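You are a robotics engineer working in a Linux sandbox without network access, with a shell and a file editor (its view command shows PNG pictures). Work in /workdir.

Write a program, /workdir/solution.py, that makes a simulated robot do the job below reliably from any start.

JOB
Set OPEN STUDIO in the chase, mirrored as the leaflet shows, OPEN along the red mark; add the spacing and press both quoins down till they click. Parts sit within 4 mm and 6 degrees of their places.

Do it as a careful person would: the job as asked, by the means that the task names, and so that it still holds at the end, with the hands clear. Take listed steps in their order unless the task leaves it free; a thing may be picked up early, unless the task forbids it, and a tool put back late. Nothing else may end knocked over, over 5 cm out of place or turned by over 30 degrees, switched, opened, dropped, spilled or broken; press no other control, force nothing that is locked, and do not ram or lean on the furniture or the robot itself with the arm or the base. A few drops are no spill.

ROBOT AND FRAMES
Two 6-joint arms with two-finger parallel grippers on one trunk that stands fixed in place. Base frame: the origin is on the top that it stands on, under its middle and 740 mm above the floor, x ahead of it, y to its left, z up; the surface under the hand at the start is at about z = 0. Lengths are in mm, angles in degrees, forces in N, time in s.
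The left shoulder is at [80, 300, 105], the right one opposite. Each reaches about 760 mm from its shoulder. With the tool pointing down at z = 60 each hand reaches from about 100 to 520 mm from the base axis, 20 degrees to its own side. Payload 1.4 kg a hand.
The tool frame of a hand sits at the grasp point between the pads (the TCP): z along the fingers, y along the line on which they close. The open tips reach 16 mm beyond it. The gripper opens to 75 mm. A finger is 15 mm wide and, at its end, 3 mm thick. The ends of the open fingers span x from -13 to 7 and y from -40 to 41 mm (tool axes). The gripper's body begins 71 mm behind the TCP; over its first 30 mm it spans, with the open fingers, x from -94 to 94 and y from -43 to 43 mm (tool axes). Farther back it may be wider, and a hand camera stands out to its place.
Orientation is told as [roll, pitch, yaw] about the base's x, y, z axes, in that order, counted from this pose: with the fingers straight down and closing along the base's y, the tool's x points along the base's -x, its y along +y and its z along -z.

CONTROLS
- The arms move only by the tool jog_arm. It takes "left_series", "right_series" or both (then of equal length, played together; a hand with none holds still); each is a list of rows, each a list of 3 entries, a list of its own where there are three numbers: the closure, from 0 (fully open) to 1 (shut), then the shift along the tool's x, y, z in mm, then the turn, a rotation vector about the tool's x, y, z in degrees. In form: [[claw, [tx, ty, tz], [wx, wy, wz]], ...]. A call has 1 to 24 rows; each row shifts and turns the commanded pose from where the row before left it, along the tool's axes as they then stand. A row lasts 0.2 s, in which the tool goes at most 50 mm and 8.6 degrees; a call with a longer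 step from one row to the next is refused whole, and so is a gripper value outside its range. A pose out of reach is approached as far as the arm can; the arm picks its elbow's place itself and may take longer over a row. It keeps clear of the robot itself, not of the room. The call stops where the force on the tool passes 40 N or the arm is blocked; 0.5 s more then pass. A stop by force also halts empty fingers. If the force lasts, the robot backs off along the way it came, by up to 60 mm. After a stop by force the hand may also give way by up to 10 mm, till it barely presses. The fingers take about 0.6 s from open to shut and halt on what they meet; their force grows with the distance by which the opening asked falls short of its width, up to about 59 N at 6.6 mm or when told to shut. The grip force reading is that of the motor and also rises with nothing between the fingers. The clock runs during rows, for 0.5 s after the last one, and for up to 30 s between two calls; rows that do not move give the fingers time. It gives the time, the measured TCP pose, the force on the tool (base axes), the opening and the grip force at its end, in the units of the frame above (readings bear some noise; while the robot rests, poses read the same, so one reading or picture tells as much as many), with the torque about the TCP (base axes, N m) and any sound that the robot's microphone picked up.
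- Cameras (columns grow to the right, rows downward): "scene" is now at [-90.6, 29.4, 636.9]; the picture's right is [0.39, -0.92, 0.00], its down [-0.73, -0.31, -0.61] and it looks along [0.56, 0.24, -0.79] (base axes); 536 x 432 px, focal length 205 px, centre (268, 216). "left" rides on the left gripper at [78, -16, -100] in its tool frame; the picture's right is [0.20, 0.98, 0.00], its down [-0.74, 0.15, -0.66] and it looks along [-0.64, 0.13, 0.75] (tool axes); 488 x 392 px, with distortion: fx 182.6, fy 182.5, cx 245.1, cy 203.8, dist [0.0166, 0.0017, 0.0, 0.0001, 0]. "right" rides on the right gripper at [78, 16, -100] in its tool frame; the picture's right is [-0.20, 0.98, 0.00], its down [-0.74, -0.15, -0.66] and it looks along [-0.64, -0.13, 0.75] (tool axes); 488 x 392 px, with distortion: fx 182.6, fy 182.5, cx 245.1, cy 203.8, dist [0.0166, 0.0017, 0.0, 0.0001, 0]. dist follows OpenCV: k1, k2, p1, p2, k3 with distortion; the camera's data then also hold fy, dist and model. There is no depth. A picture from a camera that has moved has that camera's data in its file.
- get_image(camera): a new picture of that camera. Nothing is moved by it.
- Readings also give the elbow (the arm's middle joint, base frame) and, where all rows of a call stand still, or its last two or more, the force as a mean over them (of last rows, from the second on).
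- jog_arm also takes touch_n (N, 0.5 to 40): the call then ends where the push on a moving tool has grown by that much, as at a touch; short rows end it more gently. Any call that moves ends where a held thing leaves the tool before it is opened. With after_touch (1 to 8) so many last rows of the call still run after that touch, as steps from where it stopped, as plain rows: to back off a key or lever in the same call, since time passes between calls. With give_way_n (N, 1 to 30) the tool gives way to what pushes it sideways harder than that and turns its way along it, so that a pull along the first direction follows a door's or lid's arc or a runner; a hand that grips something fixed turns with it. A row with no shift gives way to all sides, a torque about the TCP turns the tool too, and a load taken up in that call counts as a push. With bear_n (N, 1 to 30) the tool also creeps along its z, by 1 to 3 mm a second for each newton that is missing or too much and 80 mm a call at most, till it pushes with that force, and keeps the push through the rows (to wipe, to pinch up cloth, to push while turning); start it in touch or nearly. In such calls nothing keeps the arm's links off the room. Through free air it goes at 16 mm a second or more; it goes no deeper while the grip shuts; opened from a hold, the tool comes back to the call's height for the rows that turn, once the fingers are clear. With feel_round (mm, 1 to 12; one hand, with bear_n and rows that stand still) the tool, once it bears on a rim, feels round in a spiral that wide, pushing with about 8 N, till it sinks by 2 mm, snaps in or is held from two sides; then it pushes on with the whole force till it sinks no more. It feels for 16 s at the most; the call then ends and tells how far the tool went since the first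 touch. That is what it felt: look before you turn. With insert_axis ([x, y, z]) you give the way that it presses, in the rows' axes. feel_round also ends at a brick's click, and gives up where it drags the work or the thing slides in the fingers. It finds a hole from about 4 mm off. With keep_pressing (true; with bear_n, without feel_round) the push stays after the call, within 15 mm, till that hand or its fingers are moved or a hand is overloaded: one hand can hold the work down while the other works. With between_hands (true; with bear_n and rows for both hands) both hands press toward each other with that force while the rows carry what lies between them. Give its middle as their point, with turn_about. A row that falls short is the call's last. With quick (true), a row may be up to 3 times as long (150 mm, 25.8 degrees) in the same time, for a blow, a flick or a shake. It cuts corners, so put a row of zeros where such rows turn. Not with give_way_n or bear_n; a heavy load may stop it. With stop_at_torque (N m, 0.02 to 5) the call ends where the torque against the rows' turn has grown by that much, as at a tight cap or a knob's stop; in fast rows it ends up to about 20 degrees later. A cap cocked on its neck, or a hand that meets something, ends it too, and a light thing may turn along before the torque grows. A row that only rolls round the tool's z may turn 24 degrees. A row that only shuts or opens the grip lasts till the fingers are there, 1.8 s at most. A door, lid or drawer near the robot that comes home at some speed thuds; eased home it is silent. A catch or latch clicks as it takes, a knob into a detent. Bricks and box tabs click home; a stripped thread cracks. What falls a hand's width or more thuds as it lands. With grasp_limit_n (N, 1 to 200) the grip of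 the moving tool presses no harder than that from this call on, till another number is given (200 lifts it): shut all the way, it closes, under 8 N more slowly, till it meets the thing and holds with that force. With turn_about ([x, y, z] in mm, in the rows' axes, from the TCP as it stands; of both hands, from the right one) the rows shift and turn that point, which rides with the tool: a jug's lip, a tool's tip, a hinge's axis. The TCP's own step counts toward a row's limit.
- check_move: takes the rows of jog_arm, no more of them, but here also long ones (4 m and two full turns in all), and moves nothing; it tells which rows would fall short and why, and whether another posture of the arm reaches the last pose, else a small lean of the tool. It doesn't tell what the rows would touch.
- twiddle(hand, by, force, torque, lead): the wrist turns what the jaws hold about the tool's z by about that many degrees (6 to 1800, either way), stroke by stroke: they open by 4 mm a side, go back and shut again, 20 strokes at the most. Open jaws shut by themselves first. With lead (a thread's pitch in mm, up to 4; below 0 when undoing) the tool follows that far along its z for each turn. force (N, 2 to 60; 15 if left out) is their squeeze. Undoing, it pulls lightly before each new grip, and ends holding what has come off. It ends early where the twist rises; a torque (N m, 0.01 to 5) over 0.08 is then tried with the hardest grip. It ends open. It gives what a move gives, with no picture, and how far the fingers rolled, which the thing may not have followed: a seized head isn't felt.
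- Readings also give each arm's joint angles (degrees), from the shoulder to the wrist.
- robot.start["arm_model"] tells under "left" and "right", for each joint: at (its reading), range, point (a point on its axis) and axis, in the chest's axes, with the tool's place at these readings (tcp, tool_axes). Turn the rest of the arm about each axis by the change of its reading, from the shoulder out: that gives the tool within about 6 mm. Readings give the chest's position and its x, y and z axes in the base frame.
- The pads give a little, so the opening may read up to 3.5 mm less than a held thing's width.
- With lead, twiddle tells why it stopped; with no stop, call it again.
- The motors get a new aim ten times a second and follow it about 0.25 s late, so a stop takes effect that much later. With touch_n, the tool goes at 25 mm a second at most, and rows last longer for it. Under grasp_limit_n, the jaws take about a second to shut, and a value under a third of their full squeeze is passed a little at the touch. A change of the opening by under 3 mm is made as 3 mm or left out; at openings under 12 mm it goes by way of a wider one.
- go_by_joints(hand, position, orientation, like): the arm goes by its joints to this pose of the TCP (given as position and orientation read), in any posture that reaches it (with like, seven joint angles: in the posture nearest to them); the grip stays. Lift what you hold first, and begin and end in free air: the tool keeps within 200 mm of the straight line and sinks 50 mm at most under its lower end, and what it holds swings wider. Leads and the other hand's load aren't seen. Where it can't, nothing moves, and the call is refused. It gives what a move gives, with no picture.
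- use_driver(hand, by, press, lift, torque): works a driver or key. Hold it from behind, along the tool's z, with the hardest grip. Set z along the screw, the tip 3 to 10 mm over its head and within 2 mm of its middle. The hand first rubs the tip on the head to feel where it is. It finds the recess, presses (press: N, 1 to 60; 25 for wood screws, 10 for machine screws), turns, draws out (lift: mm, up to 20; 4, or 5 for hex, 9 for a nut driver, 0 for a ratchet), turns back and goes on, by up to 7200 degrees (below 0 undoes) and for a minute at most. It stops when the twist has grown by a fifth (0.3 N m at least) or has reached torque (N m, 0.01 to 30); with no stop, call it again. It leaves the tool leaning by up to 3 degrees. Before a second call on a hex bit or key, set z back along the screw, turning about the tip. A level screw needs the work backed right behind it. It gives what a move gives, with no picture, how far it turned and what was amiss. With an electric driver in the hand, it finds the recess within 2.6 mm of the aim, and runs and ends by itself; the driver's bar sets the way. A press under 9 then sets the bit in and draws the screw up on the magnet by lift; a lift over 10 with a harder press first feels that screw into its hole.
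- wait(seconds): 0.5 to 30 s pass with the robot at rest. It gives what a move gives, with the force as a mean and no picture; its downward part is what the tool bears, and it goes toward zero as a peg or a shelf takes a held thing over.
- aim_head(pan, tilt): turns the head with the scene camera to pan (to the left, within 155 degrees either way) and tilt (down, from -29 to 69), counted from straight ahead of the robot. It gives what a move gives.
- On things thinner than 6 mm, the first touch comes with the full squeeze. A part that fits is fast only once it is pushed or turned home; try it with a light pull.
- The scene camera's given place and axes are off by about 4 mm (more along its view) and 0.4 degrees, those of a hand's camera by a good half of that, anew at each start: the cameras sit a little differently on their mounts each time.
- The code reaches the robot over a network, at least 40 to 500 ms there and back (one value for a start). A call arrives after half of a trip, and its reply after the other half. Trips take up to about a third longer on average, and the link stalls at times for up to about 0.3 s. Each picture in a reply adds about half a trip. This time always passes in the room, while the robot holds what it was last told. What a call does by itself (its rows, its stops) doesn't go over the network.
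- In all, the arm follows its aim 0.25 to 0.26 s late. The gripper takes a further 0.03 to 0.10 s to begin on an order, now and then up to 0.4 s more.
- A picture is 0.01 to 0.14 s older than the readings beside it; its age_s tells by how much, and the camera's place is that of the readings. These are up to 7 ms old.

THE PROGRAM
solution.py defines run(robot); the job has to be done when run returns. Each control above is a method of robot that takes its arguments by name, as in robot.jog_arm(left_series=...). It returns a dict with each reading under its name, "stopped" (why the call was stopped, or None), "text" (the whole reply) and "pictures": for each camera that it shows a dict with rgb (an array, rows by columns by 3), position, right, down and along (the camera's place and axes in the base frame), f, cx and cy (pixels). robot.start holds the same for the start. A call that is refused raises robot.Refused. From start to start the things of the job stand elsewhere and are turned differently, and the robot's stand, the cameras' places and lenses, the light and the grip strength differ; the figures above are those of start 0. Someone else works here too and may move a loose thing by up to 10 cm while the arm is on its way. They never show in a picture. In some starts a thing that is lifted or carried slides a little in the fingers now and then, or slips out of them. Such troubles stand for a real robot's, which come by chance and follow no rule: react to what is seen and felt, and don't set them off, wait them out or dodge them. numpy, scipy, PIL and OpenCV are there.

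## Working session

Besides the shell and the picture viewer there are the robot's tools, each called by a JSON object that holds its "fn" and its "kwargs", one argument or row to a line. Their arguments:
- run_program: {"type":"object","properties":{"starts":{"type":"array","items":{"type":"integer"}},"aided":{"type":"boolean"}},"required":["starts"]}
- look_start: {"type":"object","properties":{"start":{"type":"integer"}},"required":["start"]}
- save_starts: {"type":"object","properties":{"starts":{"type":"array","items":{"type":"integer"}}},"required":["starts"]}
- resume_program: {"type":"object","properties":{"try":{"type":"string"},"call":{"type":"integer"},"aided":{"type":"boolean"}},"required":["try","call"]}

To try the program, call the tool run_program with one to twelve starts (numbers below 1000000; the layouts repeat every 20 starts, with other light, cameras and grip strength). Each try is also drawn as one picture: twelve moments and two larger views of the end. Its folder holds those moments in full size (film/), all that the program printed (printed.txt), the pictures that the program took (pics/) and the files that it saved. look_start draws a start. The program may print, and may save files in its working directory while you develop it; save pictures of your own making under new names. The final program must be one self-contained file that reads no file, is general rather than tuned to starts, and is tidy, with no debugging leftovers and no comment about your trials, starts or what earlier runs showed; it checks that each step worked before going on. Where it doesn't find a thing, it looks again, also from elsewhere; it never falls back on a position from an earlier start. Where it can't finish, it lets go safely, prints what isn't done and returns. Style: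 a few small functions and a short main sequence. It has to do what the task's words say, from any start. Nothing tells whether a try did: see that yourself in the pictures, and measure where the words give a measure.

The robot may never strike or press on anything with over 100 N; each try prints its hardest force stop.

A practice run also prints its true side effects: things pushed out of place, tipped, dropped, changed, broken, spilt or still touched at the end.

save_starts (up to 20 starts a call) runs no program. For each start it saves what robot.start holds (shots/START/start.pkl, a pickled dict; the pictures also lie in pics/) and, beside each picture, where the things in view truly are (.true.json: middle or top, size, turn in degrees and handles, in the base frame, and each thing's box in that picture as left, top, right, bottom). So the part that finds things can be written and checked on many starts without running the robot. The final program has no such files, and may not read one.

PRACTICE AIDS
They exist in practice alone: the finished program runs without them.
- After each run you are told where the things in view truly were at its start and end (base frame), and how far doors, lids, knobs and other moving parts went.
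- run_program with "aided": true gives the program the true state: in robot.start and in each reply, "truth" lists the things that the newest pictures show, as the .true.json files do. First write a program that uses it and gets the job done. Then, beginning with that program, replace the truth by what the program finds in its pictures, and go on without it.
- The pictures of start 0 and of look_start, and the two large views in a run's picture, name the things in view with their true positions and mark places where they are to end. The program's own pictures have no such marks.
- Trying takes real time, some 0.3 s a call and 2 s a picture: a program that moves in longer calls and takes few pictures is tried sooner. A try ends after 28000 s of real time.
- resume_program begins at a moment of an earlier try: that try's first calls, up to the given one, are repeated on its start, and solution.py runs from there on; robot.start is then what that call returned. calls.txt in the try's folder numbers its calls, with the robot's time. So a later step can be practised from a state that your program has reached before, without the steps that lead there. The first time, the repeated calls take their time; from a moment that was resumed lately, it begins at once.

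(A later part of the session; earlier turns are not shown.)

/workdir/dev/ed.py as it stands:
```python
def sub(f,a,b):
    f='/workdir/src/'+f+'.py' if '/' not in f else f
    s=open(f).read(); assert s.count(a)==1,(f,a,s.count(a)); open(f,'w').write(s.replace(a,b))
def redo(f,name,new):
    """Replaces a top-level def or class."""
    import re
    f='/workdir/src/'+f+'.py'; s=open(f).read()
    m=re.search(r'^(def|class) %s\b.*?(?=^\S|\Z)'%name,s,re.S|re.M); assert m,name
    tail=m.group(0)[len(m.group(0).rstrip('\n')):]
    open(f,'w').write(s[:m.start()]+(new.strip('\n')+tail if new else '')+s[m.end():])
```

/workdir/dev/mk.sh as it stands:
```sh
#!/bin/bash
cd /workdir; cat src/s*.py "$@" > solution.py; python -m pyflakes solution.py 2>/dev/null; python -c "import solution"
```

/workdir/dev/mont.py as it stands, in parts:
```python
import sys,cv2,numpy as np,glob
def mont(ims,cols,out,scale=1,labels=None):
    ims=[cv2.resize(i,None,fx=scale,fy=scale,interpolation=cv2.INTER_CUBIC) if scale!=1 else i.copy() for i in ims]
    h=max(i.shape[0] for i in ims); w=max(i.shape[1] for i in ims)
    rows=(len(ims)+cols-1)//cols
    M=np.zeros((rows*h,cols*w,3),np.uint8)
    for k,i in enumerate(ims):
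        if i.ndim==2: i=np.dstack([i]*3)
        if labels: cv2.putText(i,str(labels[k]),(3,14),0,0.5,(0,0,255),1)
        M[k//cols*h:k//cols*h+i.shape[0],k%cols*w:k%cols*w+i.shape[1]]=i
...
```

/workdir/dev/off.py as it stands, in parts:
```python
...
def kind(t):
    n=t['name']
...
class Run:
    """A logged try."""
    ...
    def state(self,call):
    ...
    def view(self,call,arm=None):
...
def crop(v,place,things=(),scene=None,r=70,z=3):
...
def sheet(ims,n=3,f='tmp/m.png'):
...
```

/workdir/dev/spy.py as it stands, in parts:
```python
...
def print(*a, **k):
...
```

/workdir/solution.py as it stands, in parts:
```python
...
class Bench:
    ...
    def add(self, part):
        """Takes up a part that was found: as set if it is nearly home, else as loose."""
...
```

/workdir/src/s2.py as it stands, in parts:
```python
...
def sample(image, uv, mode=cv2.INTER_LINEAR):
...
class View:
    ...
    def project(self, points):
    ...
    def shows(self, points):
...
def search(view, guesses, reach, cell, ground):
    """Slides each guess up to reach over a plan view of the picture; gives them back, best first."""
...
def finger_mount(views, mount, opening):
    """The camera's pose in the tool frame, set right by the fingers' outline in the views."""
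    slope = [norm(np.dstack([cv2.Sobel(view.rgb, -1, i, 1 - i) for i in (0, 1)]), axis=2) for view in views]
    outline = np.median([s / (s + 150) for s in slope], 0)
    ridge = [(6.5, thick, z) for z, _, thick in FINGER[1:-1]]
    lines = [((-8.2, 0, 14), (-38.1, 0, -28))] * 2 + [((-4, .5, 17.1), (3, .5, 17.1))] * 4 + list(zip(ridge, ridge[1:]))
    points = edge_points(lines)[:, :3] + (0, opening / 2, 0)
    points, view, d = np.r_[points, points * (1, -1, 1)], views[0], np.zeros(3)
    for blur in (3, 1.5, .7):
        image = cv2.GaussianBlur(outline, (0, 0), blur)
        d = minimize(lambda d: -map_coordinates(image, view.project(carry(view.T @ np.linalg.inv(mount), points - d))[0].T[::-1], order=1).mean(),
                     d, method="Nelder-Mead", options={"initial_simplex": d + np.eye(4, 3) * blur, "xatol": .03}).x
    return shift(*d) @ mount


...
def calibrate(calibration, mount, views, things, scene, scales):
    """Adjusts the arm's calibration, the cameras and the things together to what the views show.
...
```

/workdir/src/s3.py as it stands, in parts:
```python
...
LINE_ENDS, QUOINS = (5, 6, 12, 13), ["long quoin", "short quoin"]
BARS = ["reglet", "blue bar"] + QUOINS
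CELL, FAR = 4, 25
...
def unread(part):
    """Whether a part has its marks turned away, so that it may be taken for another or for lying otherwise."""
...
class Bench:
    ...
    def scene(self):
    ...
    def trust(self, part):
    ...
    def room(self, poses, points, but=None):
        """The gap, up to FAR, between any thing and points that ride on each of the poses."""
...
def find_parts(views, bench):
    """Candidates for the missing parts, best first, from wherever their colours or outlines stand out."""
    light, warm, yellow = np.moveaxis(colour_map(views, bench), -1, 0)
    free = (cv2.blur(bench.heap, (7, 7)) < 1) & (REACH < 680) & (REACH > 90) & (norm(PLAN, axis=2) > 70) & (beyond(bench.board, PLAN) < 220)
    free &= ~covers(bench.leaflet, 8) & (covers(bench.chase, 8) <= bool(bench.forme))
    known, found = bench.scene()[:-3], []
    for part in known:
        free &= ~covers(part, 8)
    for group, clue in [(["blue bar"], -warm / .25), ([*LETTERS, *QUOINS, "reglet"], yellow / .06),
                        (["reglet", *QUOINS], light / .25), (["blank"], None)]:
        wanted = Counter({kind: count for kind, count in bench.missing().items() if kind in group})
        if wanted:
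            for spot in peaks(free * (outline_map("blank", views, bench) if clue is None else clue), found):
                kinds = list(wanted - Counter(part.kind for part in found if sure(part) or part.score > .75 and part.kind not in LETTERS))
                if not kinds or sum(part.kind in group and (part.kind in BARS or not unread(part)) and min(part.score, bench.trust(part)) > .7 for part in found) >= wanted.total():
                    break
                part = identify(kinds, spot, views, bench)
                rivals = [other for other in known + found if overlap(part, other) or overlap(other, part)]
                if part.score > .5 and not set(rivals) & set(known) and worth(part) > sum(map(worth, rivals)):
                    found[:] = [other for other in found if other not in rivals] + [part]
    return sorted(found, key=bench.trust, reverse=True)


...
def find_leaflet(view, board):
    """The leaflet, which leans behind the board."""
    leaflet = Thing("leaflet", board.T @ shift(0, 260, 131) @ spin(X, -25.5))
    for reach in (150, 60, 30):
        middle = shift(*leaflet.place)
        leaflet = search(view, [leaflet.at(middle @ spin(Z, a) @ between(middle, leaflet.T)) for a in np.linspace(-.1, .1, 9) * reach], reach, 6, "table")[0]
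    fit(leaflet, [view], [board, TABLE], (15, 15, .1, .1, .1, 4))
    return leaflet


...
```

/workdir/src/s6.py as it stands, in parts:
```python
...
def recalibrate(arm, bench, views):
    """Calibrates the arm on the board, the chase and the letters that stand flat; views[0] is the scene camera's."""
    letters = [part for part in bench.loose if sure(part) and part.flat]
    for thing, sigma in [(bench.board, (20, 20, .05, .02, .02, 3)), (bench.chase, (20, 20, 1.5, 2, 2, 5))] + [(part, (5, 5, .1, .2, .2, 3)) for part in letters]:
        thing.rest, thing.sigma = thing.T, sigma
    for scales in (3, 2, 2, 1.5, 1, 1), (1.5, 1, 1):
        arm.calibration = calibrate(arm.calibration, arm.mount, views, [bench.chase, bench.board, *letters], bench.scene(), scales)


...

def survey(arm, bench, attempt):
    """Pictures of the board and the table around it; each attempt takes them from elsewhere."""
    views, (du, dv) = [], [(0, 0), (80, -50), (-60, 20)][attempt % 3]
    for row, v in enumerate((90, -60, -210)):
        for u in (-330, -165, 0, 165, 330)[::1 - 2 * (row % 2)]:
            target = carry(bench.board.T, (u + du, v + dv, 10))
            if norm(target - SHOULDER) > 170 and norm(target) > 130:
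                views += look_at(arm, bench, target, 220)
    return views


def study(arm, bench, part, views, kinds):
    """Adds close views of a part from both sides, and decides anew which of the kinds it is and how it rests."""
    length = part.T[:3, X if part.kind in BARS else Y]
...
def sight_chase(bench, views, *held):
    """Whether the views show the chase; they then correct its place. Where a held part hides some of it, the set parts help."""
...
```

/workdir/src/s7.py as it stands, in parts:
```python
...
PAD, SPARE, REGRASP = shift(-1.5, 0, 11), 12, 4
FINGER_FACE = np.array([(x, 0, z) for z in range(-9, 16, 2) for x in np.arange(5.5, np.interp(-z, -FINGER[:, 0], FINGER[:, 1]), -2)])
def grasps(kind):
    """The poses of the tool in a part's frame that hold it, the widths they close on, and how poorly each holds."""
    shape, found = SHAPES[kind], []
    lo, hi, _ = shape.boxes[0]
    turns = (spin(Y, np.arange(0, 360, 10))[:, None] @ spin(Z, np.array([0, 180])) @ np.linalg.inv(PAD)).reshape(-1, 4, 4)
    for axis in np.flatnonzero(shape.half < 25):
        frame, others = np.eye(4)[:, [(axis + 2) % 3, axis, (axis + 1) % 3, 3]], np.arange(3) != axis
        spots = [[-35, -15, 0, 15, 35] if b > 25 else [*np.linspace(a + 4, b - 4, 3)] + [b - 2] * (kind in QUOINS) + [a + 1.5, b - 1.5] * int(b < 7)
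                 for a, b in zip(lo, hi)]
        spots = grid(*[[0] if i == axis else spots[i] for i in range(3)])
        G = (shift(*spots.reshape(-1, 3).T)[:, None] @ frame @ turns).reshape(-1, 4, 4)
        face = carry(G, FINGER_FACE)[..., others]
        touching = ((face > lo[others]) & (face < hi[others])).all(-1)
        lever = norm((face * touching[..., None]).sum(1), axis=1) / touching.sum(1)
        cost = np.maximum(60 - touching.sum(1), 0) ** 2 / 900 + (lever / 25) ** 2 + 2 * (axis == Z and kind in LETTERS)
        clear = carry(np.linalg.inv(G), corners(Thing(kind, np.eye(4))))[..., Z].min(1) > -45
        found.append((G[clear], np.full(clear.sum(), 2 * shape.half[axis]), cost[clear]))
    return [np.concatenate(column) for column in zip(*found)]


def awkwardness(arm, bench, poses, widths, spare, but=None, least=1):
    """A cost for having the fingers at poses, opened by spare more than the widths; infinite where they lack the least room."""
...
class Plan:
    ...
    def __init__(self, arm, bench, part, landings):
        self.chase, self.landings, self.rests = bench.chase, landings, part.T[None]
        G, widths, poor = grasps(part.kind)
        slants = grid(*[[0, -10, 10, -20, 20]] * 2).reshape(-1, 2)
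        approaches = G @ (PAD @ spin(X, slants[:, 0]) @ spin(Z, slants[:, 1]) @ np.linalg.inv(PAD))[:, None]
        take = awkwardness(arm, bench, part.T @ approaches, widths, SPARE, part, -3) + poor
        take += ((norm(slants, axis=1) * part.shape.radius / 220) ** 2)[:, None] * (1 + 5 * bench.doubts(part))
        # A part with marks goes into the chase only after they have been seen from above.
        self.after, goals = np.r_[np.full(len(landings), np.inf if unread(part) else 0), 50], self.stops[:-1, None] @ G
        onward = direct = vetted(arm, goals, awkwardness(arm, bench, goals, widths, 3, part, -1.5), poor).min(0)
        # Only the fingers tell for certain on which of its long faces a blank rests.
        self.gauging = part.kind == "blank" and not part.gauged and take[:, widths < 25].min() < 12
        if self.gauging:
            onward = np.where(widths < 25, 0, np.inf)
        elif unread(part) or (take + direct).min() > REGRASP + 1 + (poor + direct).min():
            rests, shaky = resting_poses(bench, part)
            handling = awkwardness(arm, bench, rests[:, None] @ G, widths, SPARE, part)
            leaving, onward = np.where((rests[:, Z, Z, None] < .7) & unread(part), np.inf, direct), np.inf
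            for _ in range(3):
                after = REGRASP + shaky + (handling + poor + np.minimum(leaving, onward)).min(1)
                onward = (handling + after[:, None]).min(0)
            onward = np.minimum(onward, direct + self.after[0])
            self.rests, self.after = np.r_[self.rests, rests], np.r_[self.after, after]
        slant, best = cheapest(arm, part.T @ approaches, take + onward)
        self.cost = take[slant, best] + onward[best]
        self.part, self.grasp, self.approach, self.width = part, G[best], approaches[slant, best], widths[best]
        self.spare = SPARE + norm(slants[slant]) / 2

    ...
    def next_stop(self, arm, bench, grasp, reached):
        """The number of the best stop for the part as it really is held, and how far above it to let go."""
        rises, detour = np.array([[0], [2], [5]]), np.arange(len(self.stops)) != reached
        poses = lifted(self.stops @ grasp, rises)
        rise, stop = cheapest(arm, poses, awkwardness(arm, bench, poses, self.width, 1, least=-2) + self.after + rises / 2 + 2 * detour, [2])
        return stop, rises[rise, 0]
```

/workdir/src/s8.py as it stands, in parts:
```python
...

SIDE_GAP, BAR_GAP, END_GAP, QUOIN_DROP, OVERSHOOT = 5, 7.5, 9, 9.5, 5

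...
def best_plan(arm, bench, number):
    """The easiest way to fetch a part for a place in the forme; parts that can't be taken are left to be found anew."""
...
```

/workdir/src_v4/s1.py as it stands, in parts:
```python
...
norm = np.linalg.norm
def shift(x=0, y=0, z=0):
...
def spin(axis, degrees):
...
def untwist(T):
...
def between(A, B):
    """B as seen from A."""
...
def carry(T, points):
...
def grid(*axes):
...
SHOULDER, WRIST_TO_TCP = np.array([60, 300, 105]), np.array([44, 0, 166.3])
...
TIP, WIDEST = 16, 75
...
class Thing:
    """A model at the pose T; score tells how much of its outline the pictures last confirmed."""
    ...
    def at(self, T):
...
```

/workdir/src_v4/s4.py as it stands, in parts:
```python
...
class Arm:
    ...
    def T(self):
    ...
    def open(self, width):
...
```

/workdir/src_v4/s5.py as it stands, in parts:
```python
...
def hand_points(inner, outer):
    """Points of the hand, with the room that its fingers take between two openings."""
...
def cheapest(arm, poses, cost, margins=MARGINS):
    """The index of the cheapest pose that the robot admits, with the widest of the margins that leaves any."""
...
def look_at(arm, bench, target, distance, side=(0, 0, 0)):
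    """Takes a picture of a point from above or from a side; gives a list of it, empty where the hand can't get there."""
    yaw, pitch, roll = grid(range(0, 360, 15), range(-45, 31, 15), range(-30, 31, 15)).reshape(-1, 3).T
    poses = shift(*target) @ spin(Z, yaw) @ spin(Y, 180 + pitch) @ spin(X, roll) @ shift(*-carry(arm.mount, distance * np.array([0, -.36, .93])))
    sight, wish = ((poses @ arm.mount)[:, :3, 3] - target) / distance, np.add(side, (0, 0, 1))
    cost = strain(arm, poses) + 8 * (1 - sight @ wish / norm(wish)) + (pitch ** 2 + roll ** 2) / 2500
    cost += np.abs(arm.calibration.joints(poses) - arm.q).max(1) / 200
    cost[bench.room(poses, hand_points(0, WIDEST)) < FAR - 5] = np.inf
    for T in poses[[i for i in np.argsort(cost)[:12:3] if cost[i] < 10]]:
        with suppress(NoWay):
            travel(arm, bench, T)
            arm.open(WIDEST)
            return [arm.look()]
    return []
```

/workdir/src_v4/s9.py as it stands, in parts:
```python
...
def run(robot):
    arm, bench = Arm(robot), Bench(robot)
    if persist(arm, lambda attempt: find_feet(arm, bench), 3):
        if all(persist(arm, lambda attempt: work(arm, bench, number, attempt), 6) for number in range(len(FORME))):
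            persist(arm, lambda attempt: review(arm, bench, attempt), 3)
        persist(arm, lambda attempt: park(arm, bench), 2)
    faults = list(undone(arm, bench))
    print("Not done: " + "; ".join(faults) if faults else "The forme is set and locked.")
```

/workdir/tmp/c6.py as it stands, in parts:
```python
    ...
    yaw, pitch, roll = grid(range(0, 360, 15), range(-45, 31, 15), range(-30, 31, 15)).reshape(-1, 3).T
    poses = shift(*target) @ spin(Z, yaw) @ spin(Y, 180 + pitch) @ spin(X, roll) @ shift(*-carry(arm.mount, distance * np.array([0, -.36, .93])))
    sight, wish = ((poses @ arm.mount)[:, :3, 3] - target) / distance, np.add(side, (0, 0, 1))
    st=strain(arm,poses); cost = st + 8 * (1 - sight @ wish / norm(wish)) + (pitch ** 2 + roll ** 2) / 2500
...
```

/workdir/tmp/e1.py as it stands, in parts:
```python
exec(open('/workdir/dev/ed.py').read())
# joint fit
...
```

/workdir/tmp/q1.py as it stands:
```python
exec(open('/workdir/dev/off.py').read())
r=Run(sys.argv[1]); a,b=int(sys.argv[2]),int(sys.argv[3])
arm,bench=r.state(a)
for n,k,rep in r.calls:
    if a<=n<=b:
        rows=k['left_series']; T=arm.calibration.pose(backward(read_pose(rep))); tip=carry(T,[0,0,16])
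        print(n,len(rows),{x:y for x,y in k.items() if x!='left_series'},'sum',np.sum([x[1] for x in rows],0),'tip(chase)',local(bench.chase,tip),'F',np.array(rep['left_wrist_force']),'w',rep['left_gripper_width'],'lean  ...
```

View /workdir/tmp/m.png

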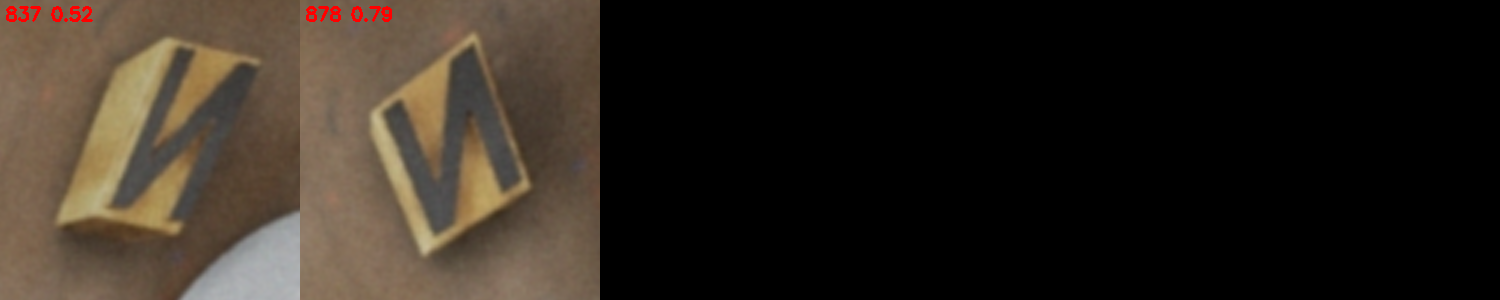

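```bash
cd /workdir && grep -B8 -A16 "in the way" runs/024_start32/log.txt | grep "pick\|offset\|stop\|chase\|SET" | cut -c1-140; python tmp/q1.py 024_start32 697 708 | cut -c1-150; cat > tmp/c7.py <<'E'
exec(open('/workdir/dev/off.py').read())
r=Run('024_start32'); ims=[]
for c in (698,):
    c=max(k for k in r.by if k<=c); arm,bench=r.state(c); v=r.view(c,arm); sight_chase(bench,[v],Thing('O',v.tool@shift(0,0,12)))
    ims.append(crop(v,carry(bench.chase.T,[20,0,10]),[bench.chase,*bench.forme.values()],r=130,z=3))
    ims.append(crop(v,carry(v.tool,[0,0,10]),[],r=65,z=6))
sheet(ims,2)
for g in r.pics:
    if 670<g['call']<790:
        s=[(t['name'][7:8],t['centre'],t['yaw'],t['tilt']) for t in g['truth'] if kind(t) in ('T','U')]
        if g['call'] in (681,c) or 720<g['call']<745: print(g['call'],s)
E
python tmp/c7.py
```

```text
[886 c669 r1289]   stop 0 after 0.0 slid [-2.9 -0.  -0. ] s0.66
[899 c679 r1304]   offset [-2.  -9.5 -1.3] s0.88
[899 c679 r1304] SET 9 U refusals 8
[899 c680 r1311]   pick U [650.  308.5  20.5] y-124 t0 s0.85 cost 6.1 spare 17 lean 41 pad [-10.5   0.    5. ]
[929 c698 r1334]     chase [ 3.   0.6 -0.1 -0.  -0.  -0.2] [334.  200.6   9.5] y-135.4 t0.2
[929 c699 r1335]   stop 0 after 0.0 slid [ 0.9 -0.1 -0.2] s0.43
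[1001 c757 r1403]     chase [-2.7 -0.8 -0.1 -0.  -0.   0.1] [335.4 203.2   9.4] y-135.3 t0.1
[1008 c760 r1409] SET 9 U refusals 8
[1008 c761 r1416]   pick U [644.2 310.9  20.2] y-129 t0 s0.79 cost 8.1 spare 12 lean 40 pad [0. 0. 5.]
[1040 c783 r1441]   stop 14 after 5.0 slid [ 1.1  0.  -0.2] s0.38
[1051 c791 r1451]   pick U [308.  430.   11.5] y-120 t0 s0.00 cost 0.6 spare 12 lean 0 pad [ 0.   0.  -1.2]
[1070 c806 r1467]   stop 0 after 0.0 slid [ 0.1  0.  -0.1] s0.62
[1085 c818 r1484]   offset [-1.3 -9.1  0. ] s0.86
[1085 c818 r1484] SET 10 D refusals 8
[1085 c819 r1485]   pick D [537.5 399.3  20.4] y-135 t0 s0.83 cost 1.6 spare 12 lean 20 pad [0. 0. 5.]
697 22 {} sum [ 222.9  166.7 -241.8] tip(chase) [ 17.7 -18.2  71.8] F [ 1.   0.1 -0.5] w 40.9 lean 40  []
700 4 {} sum [ 6.7 -1.7 31.3] tip(chase) [  4.8 -16.   45.4] F [0.1 0.1 0.7] w 40.9 lean 40  []
701 2 {} sum [-0.5  2.2  2.3] tip(chase) [  1.7 -18.8  41.5] F [ 0.3 -1.   0.4] w 40.9 lean 40  []
702 2 {} sum [-0.7 -0.4 -2.7] tip(chase) [  2.1 -19.4  42.9] F [-0.3  0.4 -0.1] w 40.9 lean 40  []
703 2 {} sum [-0.1 -1.1 -1.4] tip(chase) [  3.  -19.3  43.8] F [-0.7  1.4 -0.2] w 40.9 lean 40  []
704 4 {} sum [14.7 -2.3 18.7] tip(chase) [  1.3 -18.   31.5] F [-0.9  1.5  7. ] w 40.9 lean 41  []
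705 4 {} sum [-27.1   2.6 -35.7] tip(chase) [  3.5 -18.7  64.6] F [-0.1  0.  -0.3] w 40.9 lean 40  []
707 19 {} sum [-232.7 -168.7  178.7] tip(chase) [-294.1  143.8   67.8] F [-2.4 -0.2 -0.2] w 40.9 lean 41  []
708 4 {} sum [ 1.4  1.4 35.3] tip(chase) [-314.7  143.6   40.3] F [-1.   0.5  0. ] w 40.9 lean 41  []
698 [('t', [287.0, 187.0, 25.0], -136.0, 0), ('u', [292.0, 193.0, 86.0], -138.0, 2)]
727 [('t', [287.0, 187.0, 25.0], -136.0, 0), ('u', [639.0, 313.0, 21.0], -130.0, 0)]
730 [('t', [287.0, 187.0, 25.0], -136.0, 0), ('u', [639.0, 313.0, 21.0], -130.0, 0)]
733 [('t', [287.0, 187.0, 25.0], -136.0, 0), ('u', [639.0, 313.0, 21.0], -130.0, 0)]
736 [('t', [287.0, 187.0, 25.0], -136.0, 0), ('u', [639.0, 313.0, 21.0], -130.0, 0)]
739 [('t', [287.0, 187.0, 25.0], -136.0, 0), ('u', [639.0, 313.0, 21.0], -130.0, 0)]
742 [('t', [287.0, 187.0, 25.0], -136.0, 0), ('u', [639.0, 313.0, 21.0], -130.0, 0)]
```

View /workdir/tmp/m.png

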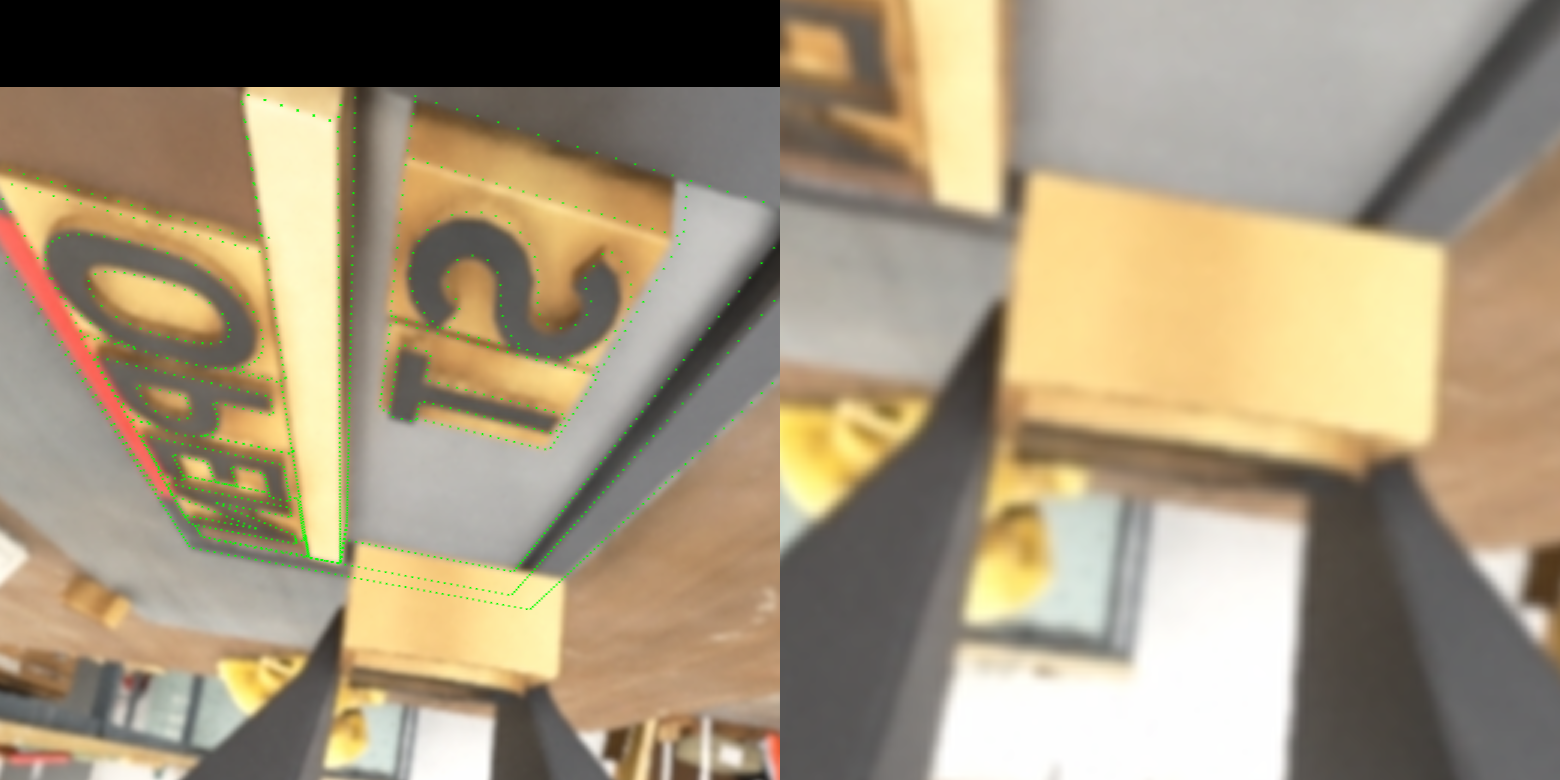

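```bash
cd /workdir && cat > tmp/c8.py <<'E'
exec(open('/workdir/dev/off.py').read())
best=[]
for name in ('024_start25','024_start30','023_start27','024_start31'):
    r=Run(name); arm,bench=r.state(10**6)
    P=carry(bench.leaflet.T,grid(np.linspace(-210,210,1050),[-1],np.linspace(148,-148,740))[:,0].transpose(1,0,2).reshape(-1,3)).reshape(740,1050,3)
    top=np.zeros(P.shape[:2]); out=np.zeros(P.shape,'f')
    for c in r.by:
        if 'opening' not in r.by[c]: continue
        v=r.view(c,arm); s=v.T[:3,3]-P[::10,::10]; w=v.shows(P[::10,::10])*np.abs(s@bench.leaflet.T[:3,Y])/(s*s).sum(-1)
        best.append((w.sum(),name,c,v,P))
    best=sorted(best,key=lambda b:-b[0])[:12]
print([(round(b[0],1),b[1],b[2]) for b in best])
ims=[sample(b[3].rgb,b[3].project(b[4])[0],cv2.INTER_CUBIC)[...,::-1].clip(0,255).astype(np.uint8) for b in best[:1]]
sheet(ims,1)
E
python tmp/c8.py; ls tmp/*.png | head -40 | tr '\n' ' '
```

```text
[(np.float64(9.1), '024_start30', 703), (np.float64(9.0), '023_start27', 954), (np.float64(7.9), '024_start31', 808), (np.float64(7.6), '024_start25', 1127), (np.float64(7.0), '024_start31', 848), (np.float64(6.6), '024_start31', 56), (np.float64(6.3), '023_start27', 1024), (np.float64(5.8), '024_start25', 756), (np.float64(5.4), '024_start25', 237), (np.float64(5.3), '024_start25', 26), (np.float64(5.3), '023_start27', 26), (np.float64(5.2), '024_start31', 26)]
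tmp/m.png tmp/m2.png tmp/z.png 
```

View /workdir/tmp/m.png

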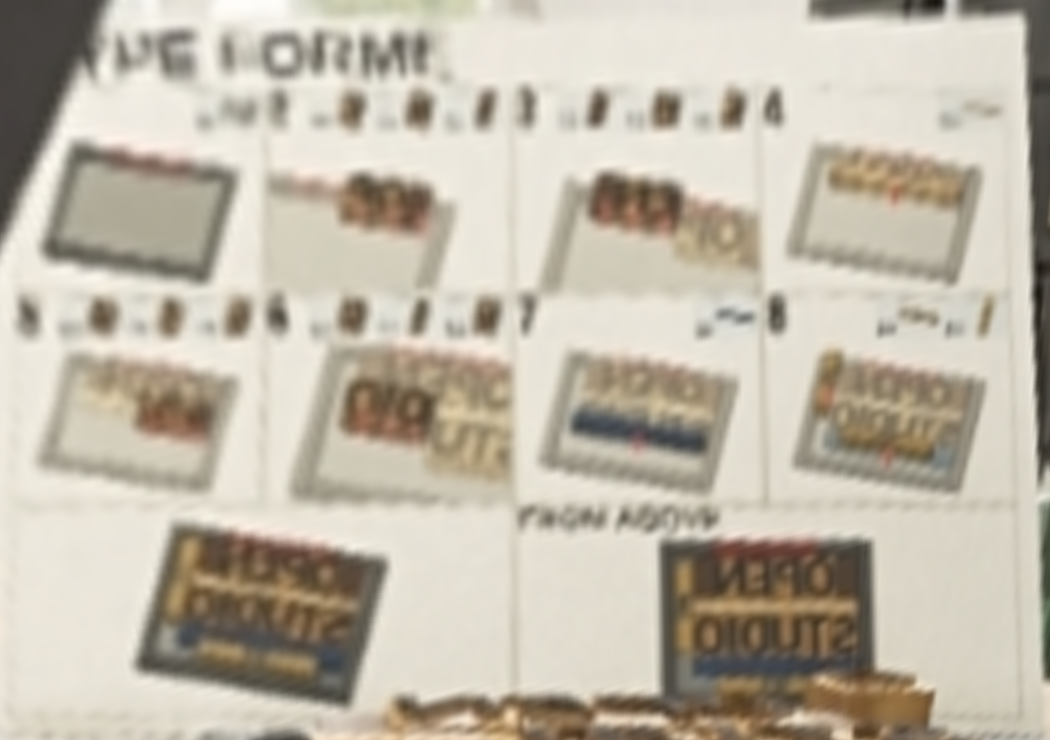

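```bash
cd /workdir && cat > tmp/e2.py <<'E'
exec(open('/workdir/dev/ed.py').read())
sub('s8','= 5, 7.5, 9, 9.5, 5','= 6.5, 7.5, 9, 9.5, 5')
sub('s5','''    cost[bench.room(poses, hand_points(0, WIDEST)) < FAR - 5] = np.inf
''','''    cost += np.interp(bench.room(poses, hand_points(0, WIDEST)), (8, 12, 20), (10, 4, 0))
''')
redo('s6','survey','''
def survey(arm, bench, attempt):
    """Pictures of the board, the table around it and where a part was last lost; each attempt takes them from elsewhere."""
    views, (du, dv) = [], [(0, 0), (80, -50), (-60, 20)][attempt % 3]
    for row, v in enumerate((90, -60, -210)):
        for u in (-330, -165, 0, 165, 330)[::1 - 2 * (row % 2)]:
            target = carry(bench.board.T, (u + du, v + dv, 10))
            if norm(target - SHOULDER) > 170 and norm(target) > 130:
                views += look_at(arm, bench, target, 220)
    for place, side in itertools.product(bench.letdowns[-1:], (-.4, .4)):
        views += look_at(arm, bench, place, 230, spin(Z, 60 * attempt)[:3, X] * side)
    return views
''')
sub('s7','''    """The poses of the tool in a part's frame that hold it, the widths they close on, and how poorly each holds."""''',
'''    """The poses of the tool in a part's frame that hold it, the widths they close on, how poorly each holds,
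    and how far the touch reaches along and across the fingers."""''')
sub('s7','''        found.append((G[clear], np.full(clear.sum(), 2 * shape.half[axis]), cost[clear]))
''','''        spans = np.ptp(np.where(touching[..., None], FINGER_FACE, PAD[:3, 3])[..., [Z, X]], axis=1)
        found.append((G[clear], np.full(clear.sum(), 2 * shape.half[axis]), cost[clear], spans[clear]))
''')
sub('s7','G, widths, poor = grasps(part.kind)','G, widths, poor, spans = grasps(part.kind)')
sub('s7','''        # A part with marks goes''','''        # Fingers that come in aslant turn the part square only if they touch it broadly enough.
        skew = np.tan(np.radians(np.abs(slants)))[:, None] * widths[:, None]
        take += (np.maximum(6 + skew - spans, 0) * (skew > 0)).sum(-1)
        # A part with marks goes''')
sub('s9','attempt), 6) for','attempt), 8) for')
E
python tmp/e2.py && dev/mk.sh dev/spy.py && cat > tmp/c9.py <<'E'
exec(open('/workdir/dev/off.py').read())
class R:
    Refused=Exception
    def check_move(self,**k): return {}
for name,c,n in (('023_start13',1115,10),('024_start35',709,4),('024_start32',680,9),('023_start13',726,5),('023_start29',1622,13)):
    r=Run(name); arm,bench=r.state(c); arm.robot=R()
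    for p in bench.loose: p.gauged=True
    plan=best_plan(arm,bench,n); print(name,plan.part.kind,'%.1f'%plan.cost,plan.width,plan.spare,carry(plan.grasp,PAD[:3,3]),untwist(between(plan.grasp,plan.approach))[3:],len(plan.stops))
G,w,p,s=grasps('D'); pad=carry(G,PAD[:3,3][None])[:,0]
for i in np.flatnonzero((G[:,Z,Z]<-.99)&(w==42)): print(pad[i],s[i],'%.2f'%p[i],end='; ')
E
python tmp/c9.py; grep -h "pick" runs/02[34]_*/log.txt | grep -o "spare [0-9]*" | sort | uniq -c
```

```text
023_start13 D 3.4 28.0 12.0 [0. 0. 5.] [ 0. -0.  0.] 2
024_start35 N 3.2 42.0 17.0 [11.5  0.  -1.2] [10.  0. -0.] 3
024_start32 U 6.0 42.0 17.0 [0. 0. 5.] [10.  0. -0.] 182
023_start13 blank 4.9 20.0 12.0 [ 0. 17. -5.] [-0.  0. -0.] 5
023_start29 blue bar 3.7 17.0 12.0 [0. 0. 5.] [0. 0. 0.] 5
[-10.    0.   -7.5] [18. 22.] 0.04; [-10.    0.   -7.5] [18. 10.] 0.10; [-10.    0.   -1.2] [14. 18.] 0.08; [-10.    0.   -1.2] [14. 10.] 0.27; [-10.   0.   5.] [ 6. 12.] 1.57; [-10.   0.   5.] [ 6. 10.] 1.57; [ 0.   0.  -7.5] [18. 20.] 0.01; [ 0.   0.  -7.5] [18. 20.] 0.01; [ 0.   0.  -1.2] [14. 20.] 0.01; [ 0.   0.  -1.2] [14. 20.] 0.01; [0. 0. 5.] [ 6. 16.] 0.90; [0. 0. 5.] [ 8. 18.] 0.84; [10.   0.  -7.5] [18. 10.] 0.10; [10.   0.  -7.5] [18. 22.] 0.04; [10.   0.  -1.2] [14. 10.] 0.27; [10.   0.  -1.2] [14. 18.] 0.08; [10.  0.  5.] [ 6. 10.] 1.57; [10.  0.  5.] [ 8. 14.] 1.48;     500 spare 12
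     41 spare 17
      2 spare 19
      2 spare 22
```

```bash
cd /workdir && dev/mk.sh && python - <<'E'
import re,ast
s=open('solution.py').read(); t=ast.parse(s); names=set()
for n in ast.walk(t):
    if isinstance(n,(ast.FunctionDef,ast.ClassDef)): names.add(n.name)
    if isinstance(n,ast.Name) and isinstance(n.ctx,ast.Store): names.add(n.id)
    if isinstance(n,ast.Attribute) and isinstance(n.ctx,ast.Store): names.add(n.attr)
print('once only:',[n for n in names if len(re.findall(r'\b%s\b'%n,s))<2])
for f in ast.walk(t):
    if isinstance(f,ast.FunctionDef):
        used={n.id for n in ast.walk(f) if isinstance(n,ast.Name) and isinstance(n.ctx,ast.Load)}
        un=[a.arg for a in f.args.args if a.arg not in used and a.arg!='self']+[n.id for n in ast.walk(f) if isinstance(n,ast.Name) and isinstance(n.ctx,ast.Store) and n.id not in used and n.id!='_']
        if un: print('unused in',f.name,un)
print('long lines',[(i+1,len(l)) for i,l in enumerate(s.splitlines()) if len(l)>140])
print('long functions',sorted([(f.end_lineno-f.lineno+1,f.name) for f in ast.walk(t) if isinstance(f,ast.FunctionDef)])[-8:])
print(len(s.splitlines()), re.findall(r'.*\b(?:open\(|pickle|truth|start \d|trial|TODO).*',re.sub(r'arm\.open|def open','',s)))
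E
grep -n "^ *#" solution.py | grep -v "# ----" | cut -c1-150
```

```text
once only: ['run']
long lines [(489, 146), (903, 180), (933, 157), (1119, 145), (1137, 161), (1316, 148), (1412, 141)]
long functions [(22, 'set_part'), (24, 'search'), (24, 'take_stock'), (25, 'cast'), (26, 'find_feet'), (26, 'press'), (29, 'calibrate'), (30, '__init__')]
1747 []
87:# A finger at several heights: z, the x of its back edge, its thickness. Its front lies at x = 6.5.
146:# Colours of a face that looks up and of one that looks sideways in the shade.
218:# Each letter's block width and its outlines as printed; on the block they are mirrored.
559:# The forme as the leaflet shows it: its parts in the order of setting, and their places in the chase.
736:# The least and the most warmth and yellowness that a part shows against the grey of the fingers.
1206:    # A blank shows little outline, so its colour has a say.
1296:    # A part that is hemmed in by later ones and shows nowhere else can only be in its place.
1379:        # Fingers that come in aslant turn the part square only if they touch it broadly enough.
1382:        # A part with marks goes into the chase only after they have been seen from above.
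1385:        # Only the fingers tell for certain on which of its long faces a blank rests.
1669:        # These leans keep the wrist nearly over the fingertips, which would slide off otherwise.
```

```bash
cd /workdir && cat > tmp/e3.py <<'E'
exec(open('/workdir/dev/ed.py').read())
sub('s2','''        d = minimize(lambda d: -map_coordinates(image, view.project(carry(view.T @ np.linalg.inv(mount), points - d))[0].T[::-1], order=1).mean(),
                     d, method="Nelder-Mead", options={"initial_simplex": d + np.eye(4, 3) * blur, "xatol": .03}).x
''','''        d = minimize(lambda d: -map_coordinates(image, view.project(carry(tool, points - d))[0].T[::-1], order=1).mean(),
                     d, method="Nelder-Mead", options={"initial_simplex": d + np.eye(4, 3) * blur, "xatol": .03}).x
''')
sub('s2','''    for blur in (3, 1.5, .7):
''','''    tool = view.T @ np.linalg.inv(mount)
    for blur in (3, 1.5, .7):
''')
sub('s3','''                if not kinds or sum(part.kind in group and (part.kind in BARS or not unread(part)) and min(part.score, bench.trust(part)) > .7 for part in found) >= wanted.total():
''','''                plain = [part for part in found if part.kind in group and (part.kind in BARS or not unread(part))]
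                if not kinds or sum(min(part.score, bench.trust(part)) > .7 for part in plain) >= wanted.total():
''')
sub('s3','''        leaflet = search(view, [leaflet.at(middle @ spin(Z, a) @ between(middle, leaflet.T)) for a in np.linspace(-.1, .1, 9) * reach], reach, 6, "table")[0]
''','''        poses = middle @ spin(Z, np.linspace(-.1, .1, 9) * reach) @ between(middle, leaflet.T)
        leaflet = search(view, [leaflet.at(T) for T in poses], reach, 6, "table")[0]
''')
sub('s5','''    poses = shift(*target) @ spin(Z, yaw) @ spin(Y, 180 + pitch) @ spin(X, roll) @ shift(*-carry(arm.mount, distance * np.array([0, -.36, .93])))
''','''    focus = carry(arm.mount, distance * np.array([0, -.36, .93]))
    poses = shift(*target) @ spin(Z, yaw) @ spin(Y, 180 + pitch) @ spin(X, roll) @ shift(*-focus)
''')
sub('s6','''    for thing, sigma in [(bench.board, (20, 20, .05, .02, .02, 3)), (bench.chase, (20, 20, 1.5, 2, 2, 5))] + [(part, (5, 5, .1, .2, .2, 3)) for part in letters]:
        thing.rest, thing.sigma = thing.T, sigma
    for scales in (3, 2, 2, 1.5, 1, 1), (1.5, 1, 1):
        arm.calibration = calibrate(arm.calibration, arm.mount, views, [bench.chase, bench.board, *letters], bench.scene(), scales)
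''','''    things = [bench.chase, bench.board, *letters]
    for thing, sigma in zip(things, [(20, 20, 1.5, 2, 2, 5), (20, 20, .05, .02, .02, 3)] + [(5, 5, .1, .2, .2, 3)] * len(letters)):
        thing.rest, thing.sigma = thing.T, sigma
    for scales in (3, 2, 2, 1.5, 1, 1), (1.5, 1, 1):
        arm.calibration = calibrate(arm.calibration, arm.mount, views, things, bench.scene(), scales)
''')
sub('s7','''        spots = [[-35, -15, 0, 15, 35] if b > 25 else [*np.linspace(a + 4, b - 4, 3)] + [b - 2] * (kind in QUOINS) + [a + 1.5, b - 1.5] * int(b < 7)
                 for a, b in zip(lo, hi)]
''','''        spots = [[*np.linspace(a + 4, b - 4, 3)] + [b - 2] * (kind in QUOINS) + [a + 1.5, b - 1.5] * int(b < 7)
                 if b <= 25 else [-35, -15, 0, 15, 35] for a, b in zip(lo, hi)]
''')
sub('s7','''        rise, stop = cheapest(arm, poses, awkwardness(arm, bench, poses, self.width, 1, least=-2) + self.after + rises / 2 + 2 * detour, [2])
''','''        cost = awkwardness(arm, bench, poses, self.width, 1, least=-2) + self.after + rises / 2 + 2 * detour
        rise, stop = cheapest(arm, poses, cost, [2])
''')
E
python tmp/e3.py && dev/mk.sh dev/spy.py && python tmp/c9.py | head -5
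```

```text
023_start13 D 3.4 28.0 12.0 [0. 0. 5.] [ 0. -0.  0.] 2
024_start35 N 3.2 42.0 17.0 [11.5  0.  -1.2] [10.  0. -0.] 3
024_start32 U 6.0 42.0 17.0 [0. 0. 5.] [10.  0. -0.] 182
023_start13 blank 4.9 20.0 12.0 [ 0. 17. -5.] [-0.  0. -0.] 5
023_start29 blue bar 3.7 17.0 12.0 [0. 0. 5.] [0. 0. 0.] 5
```

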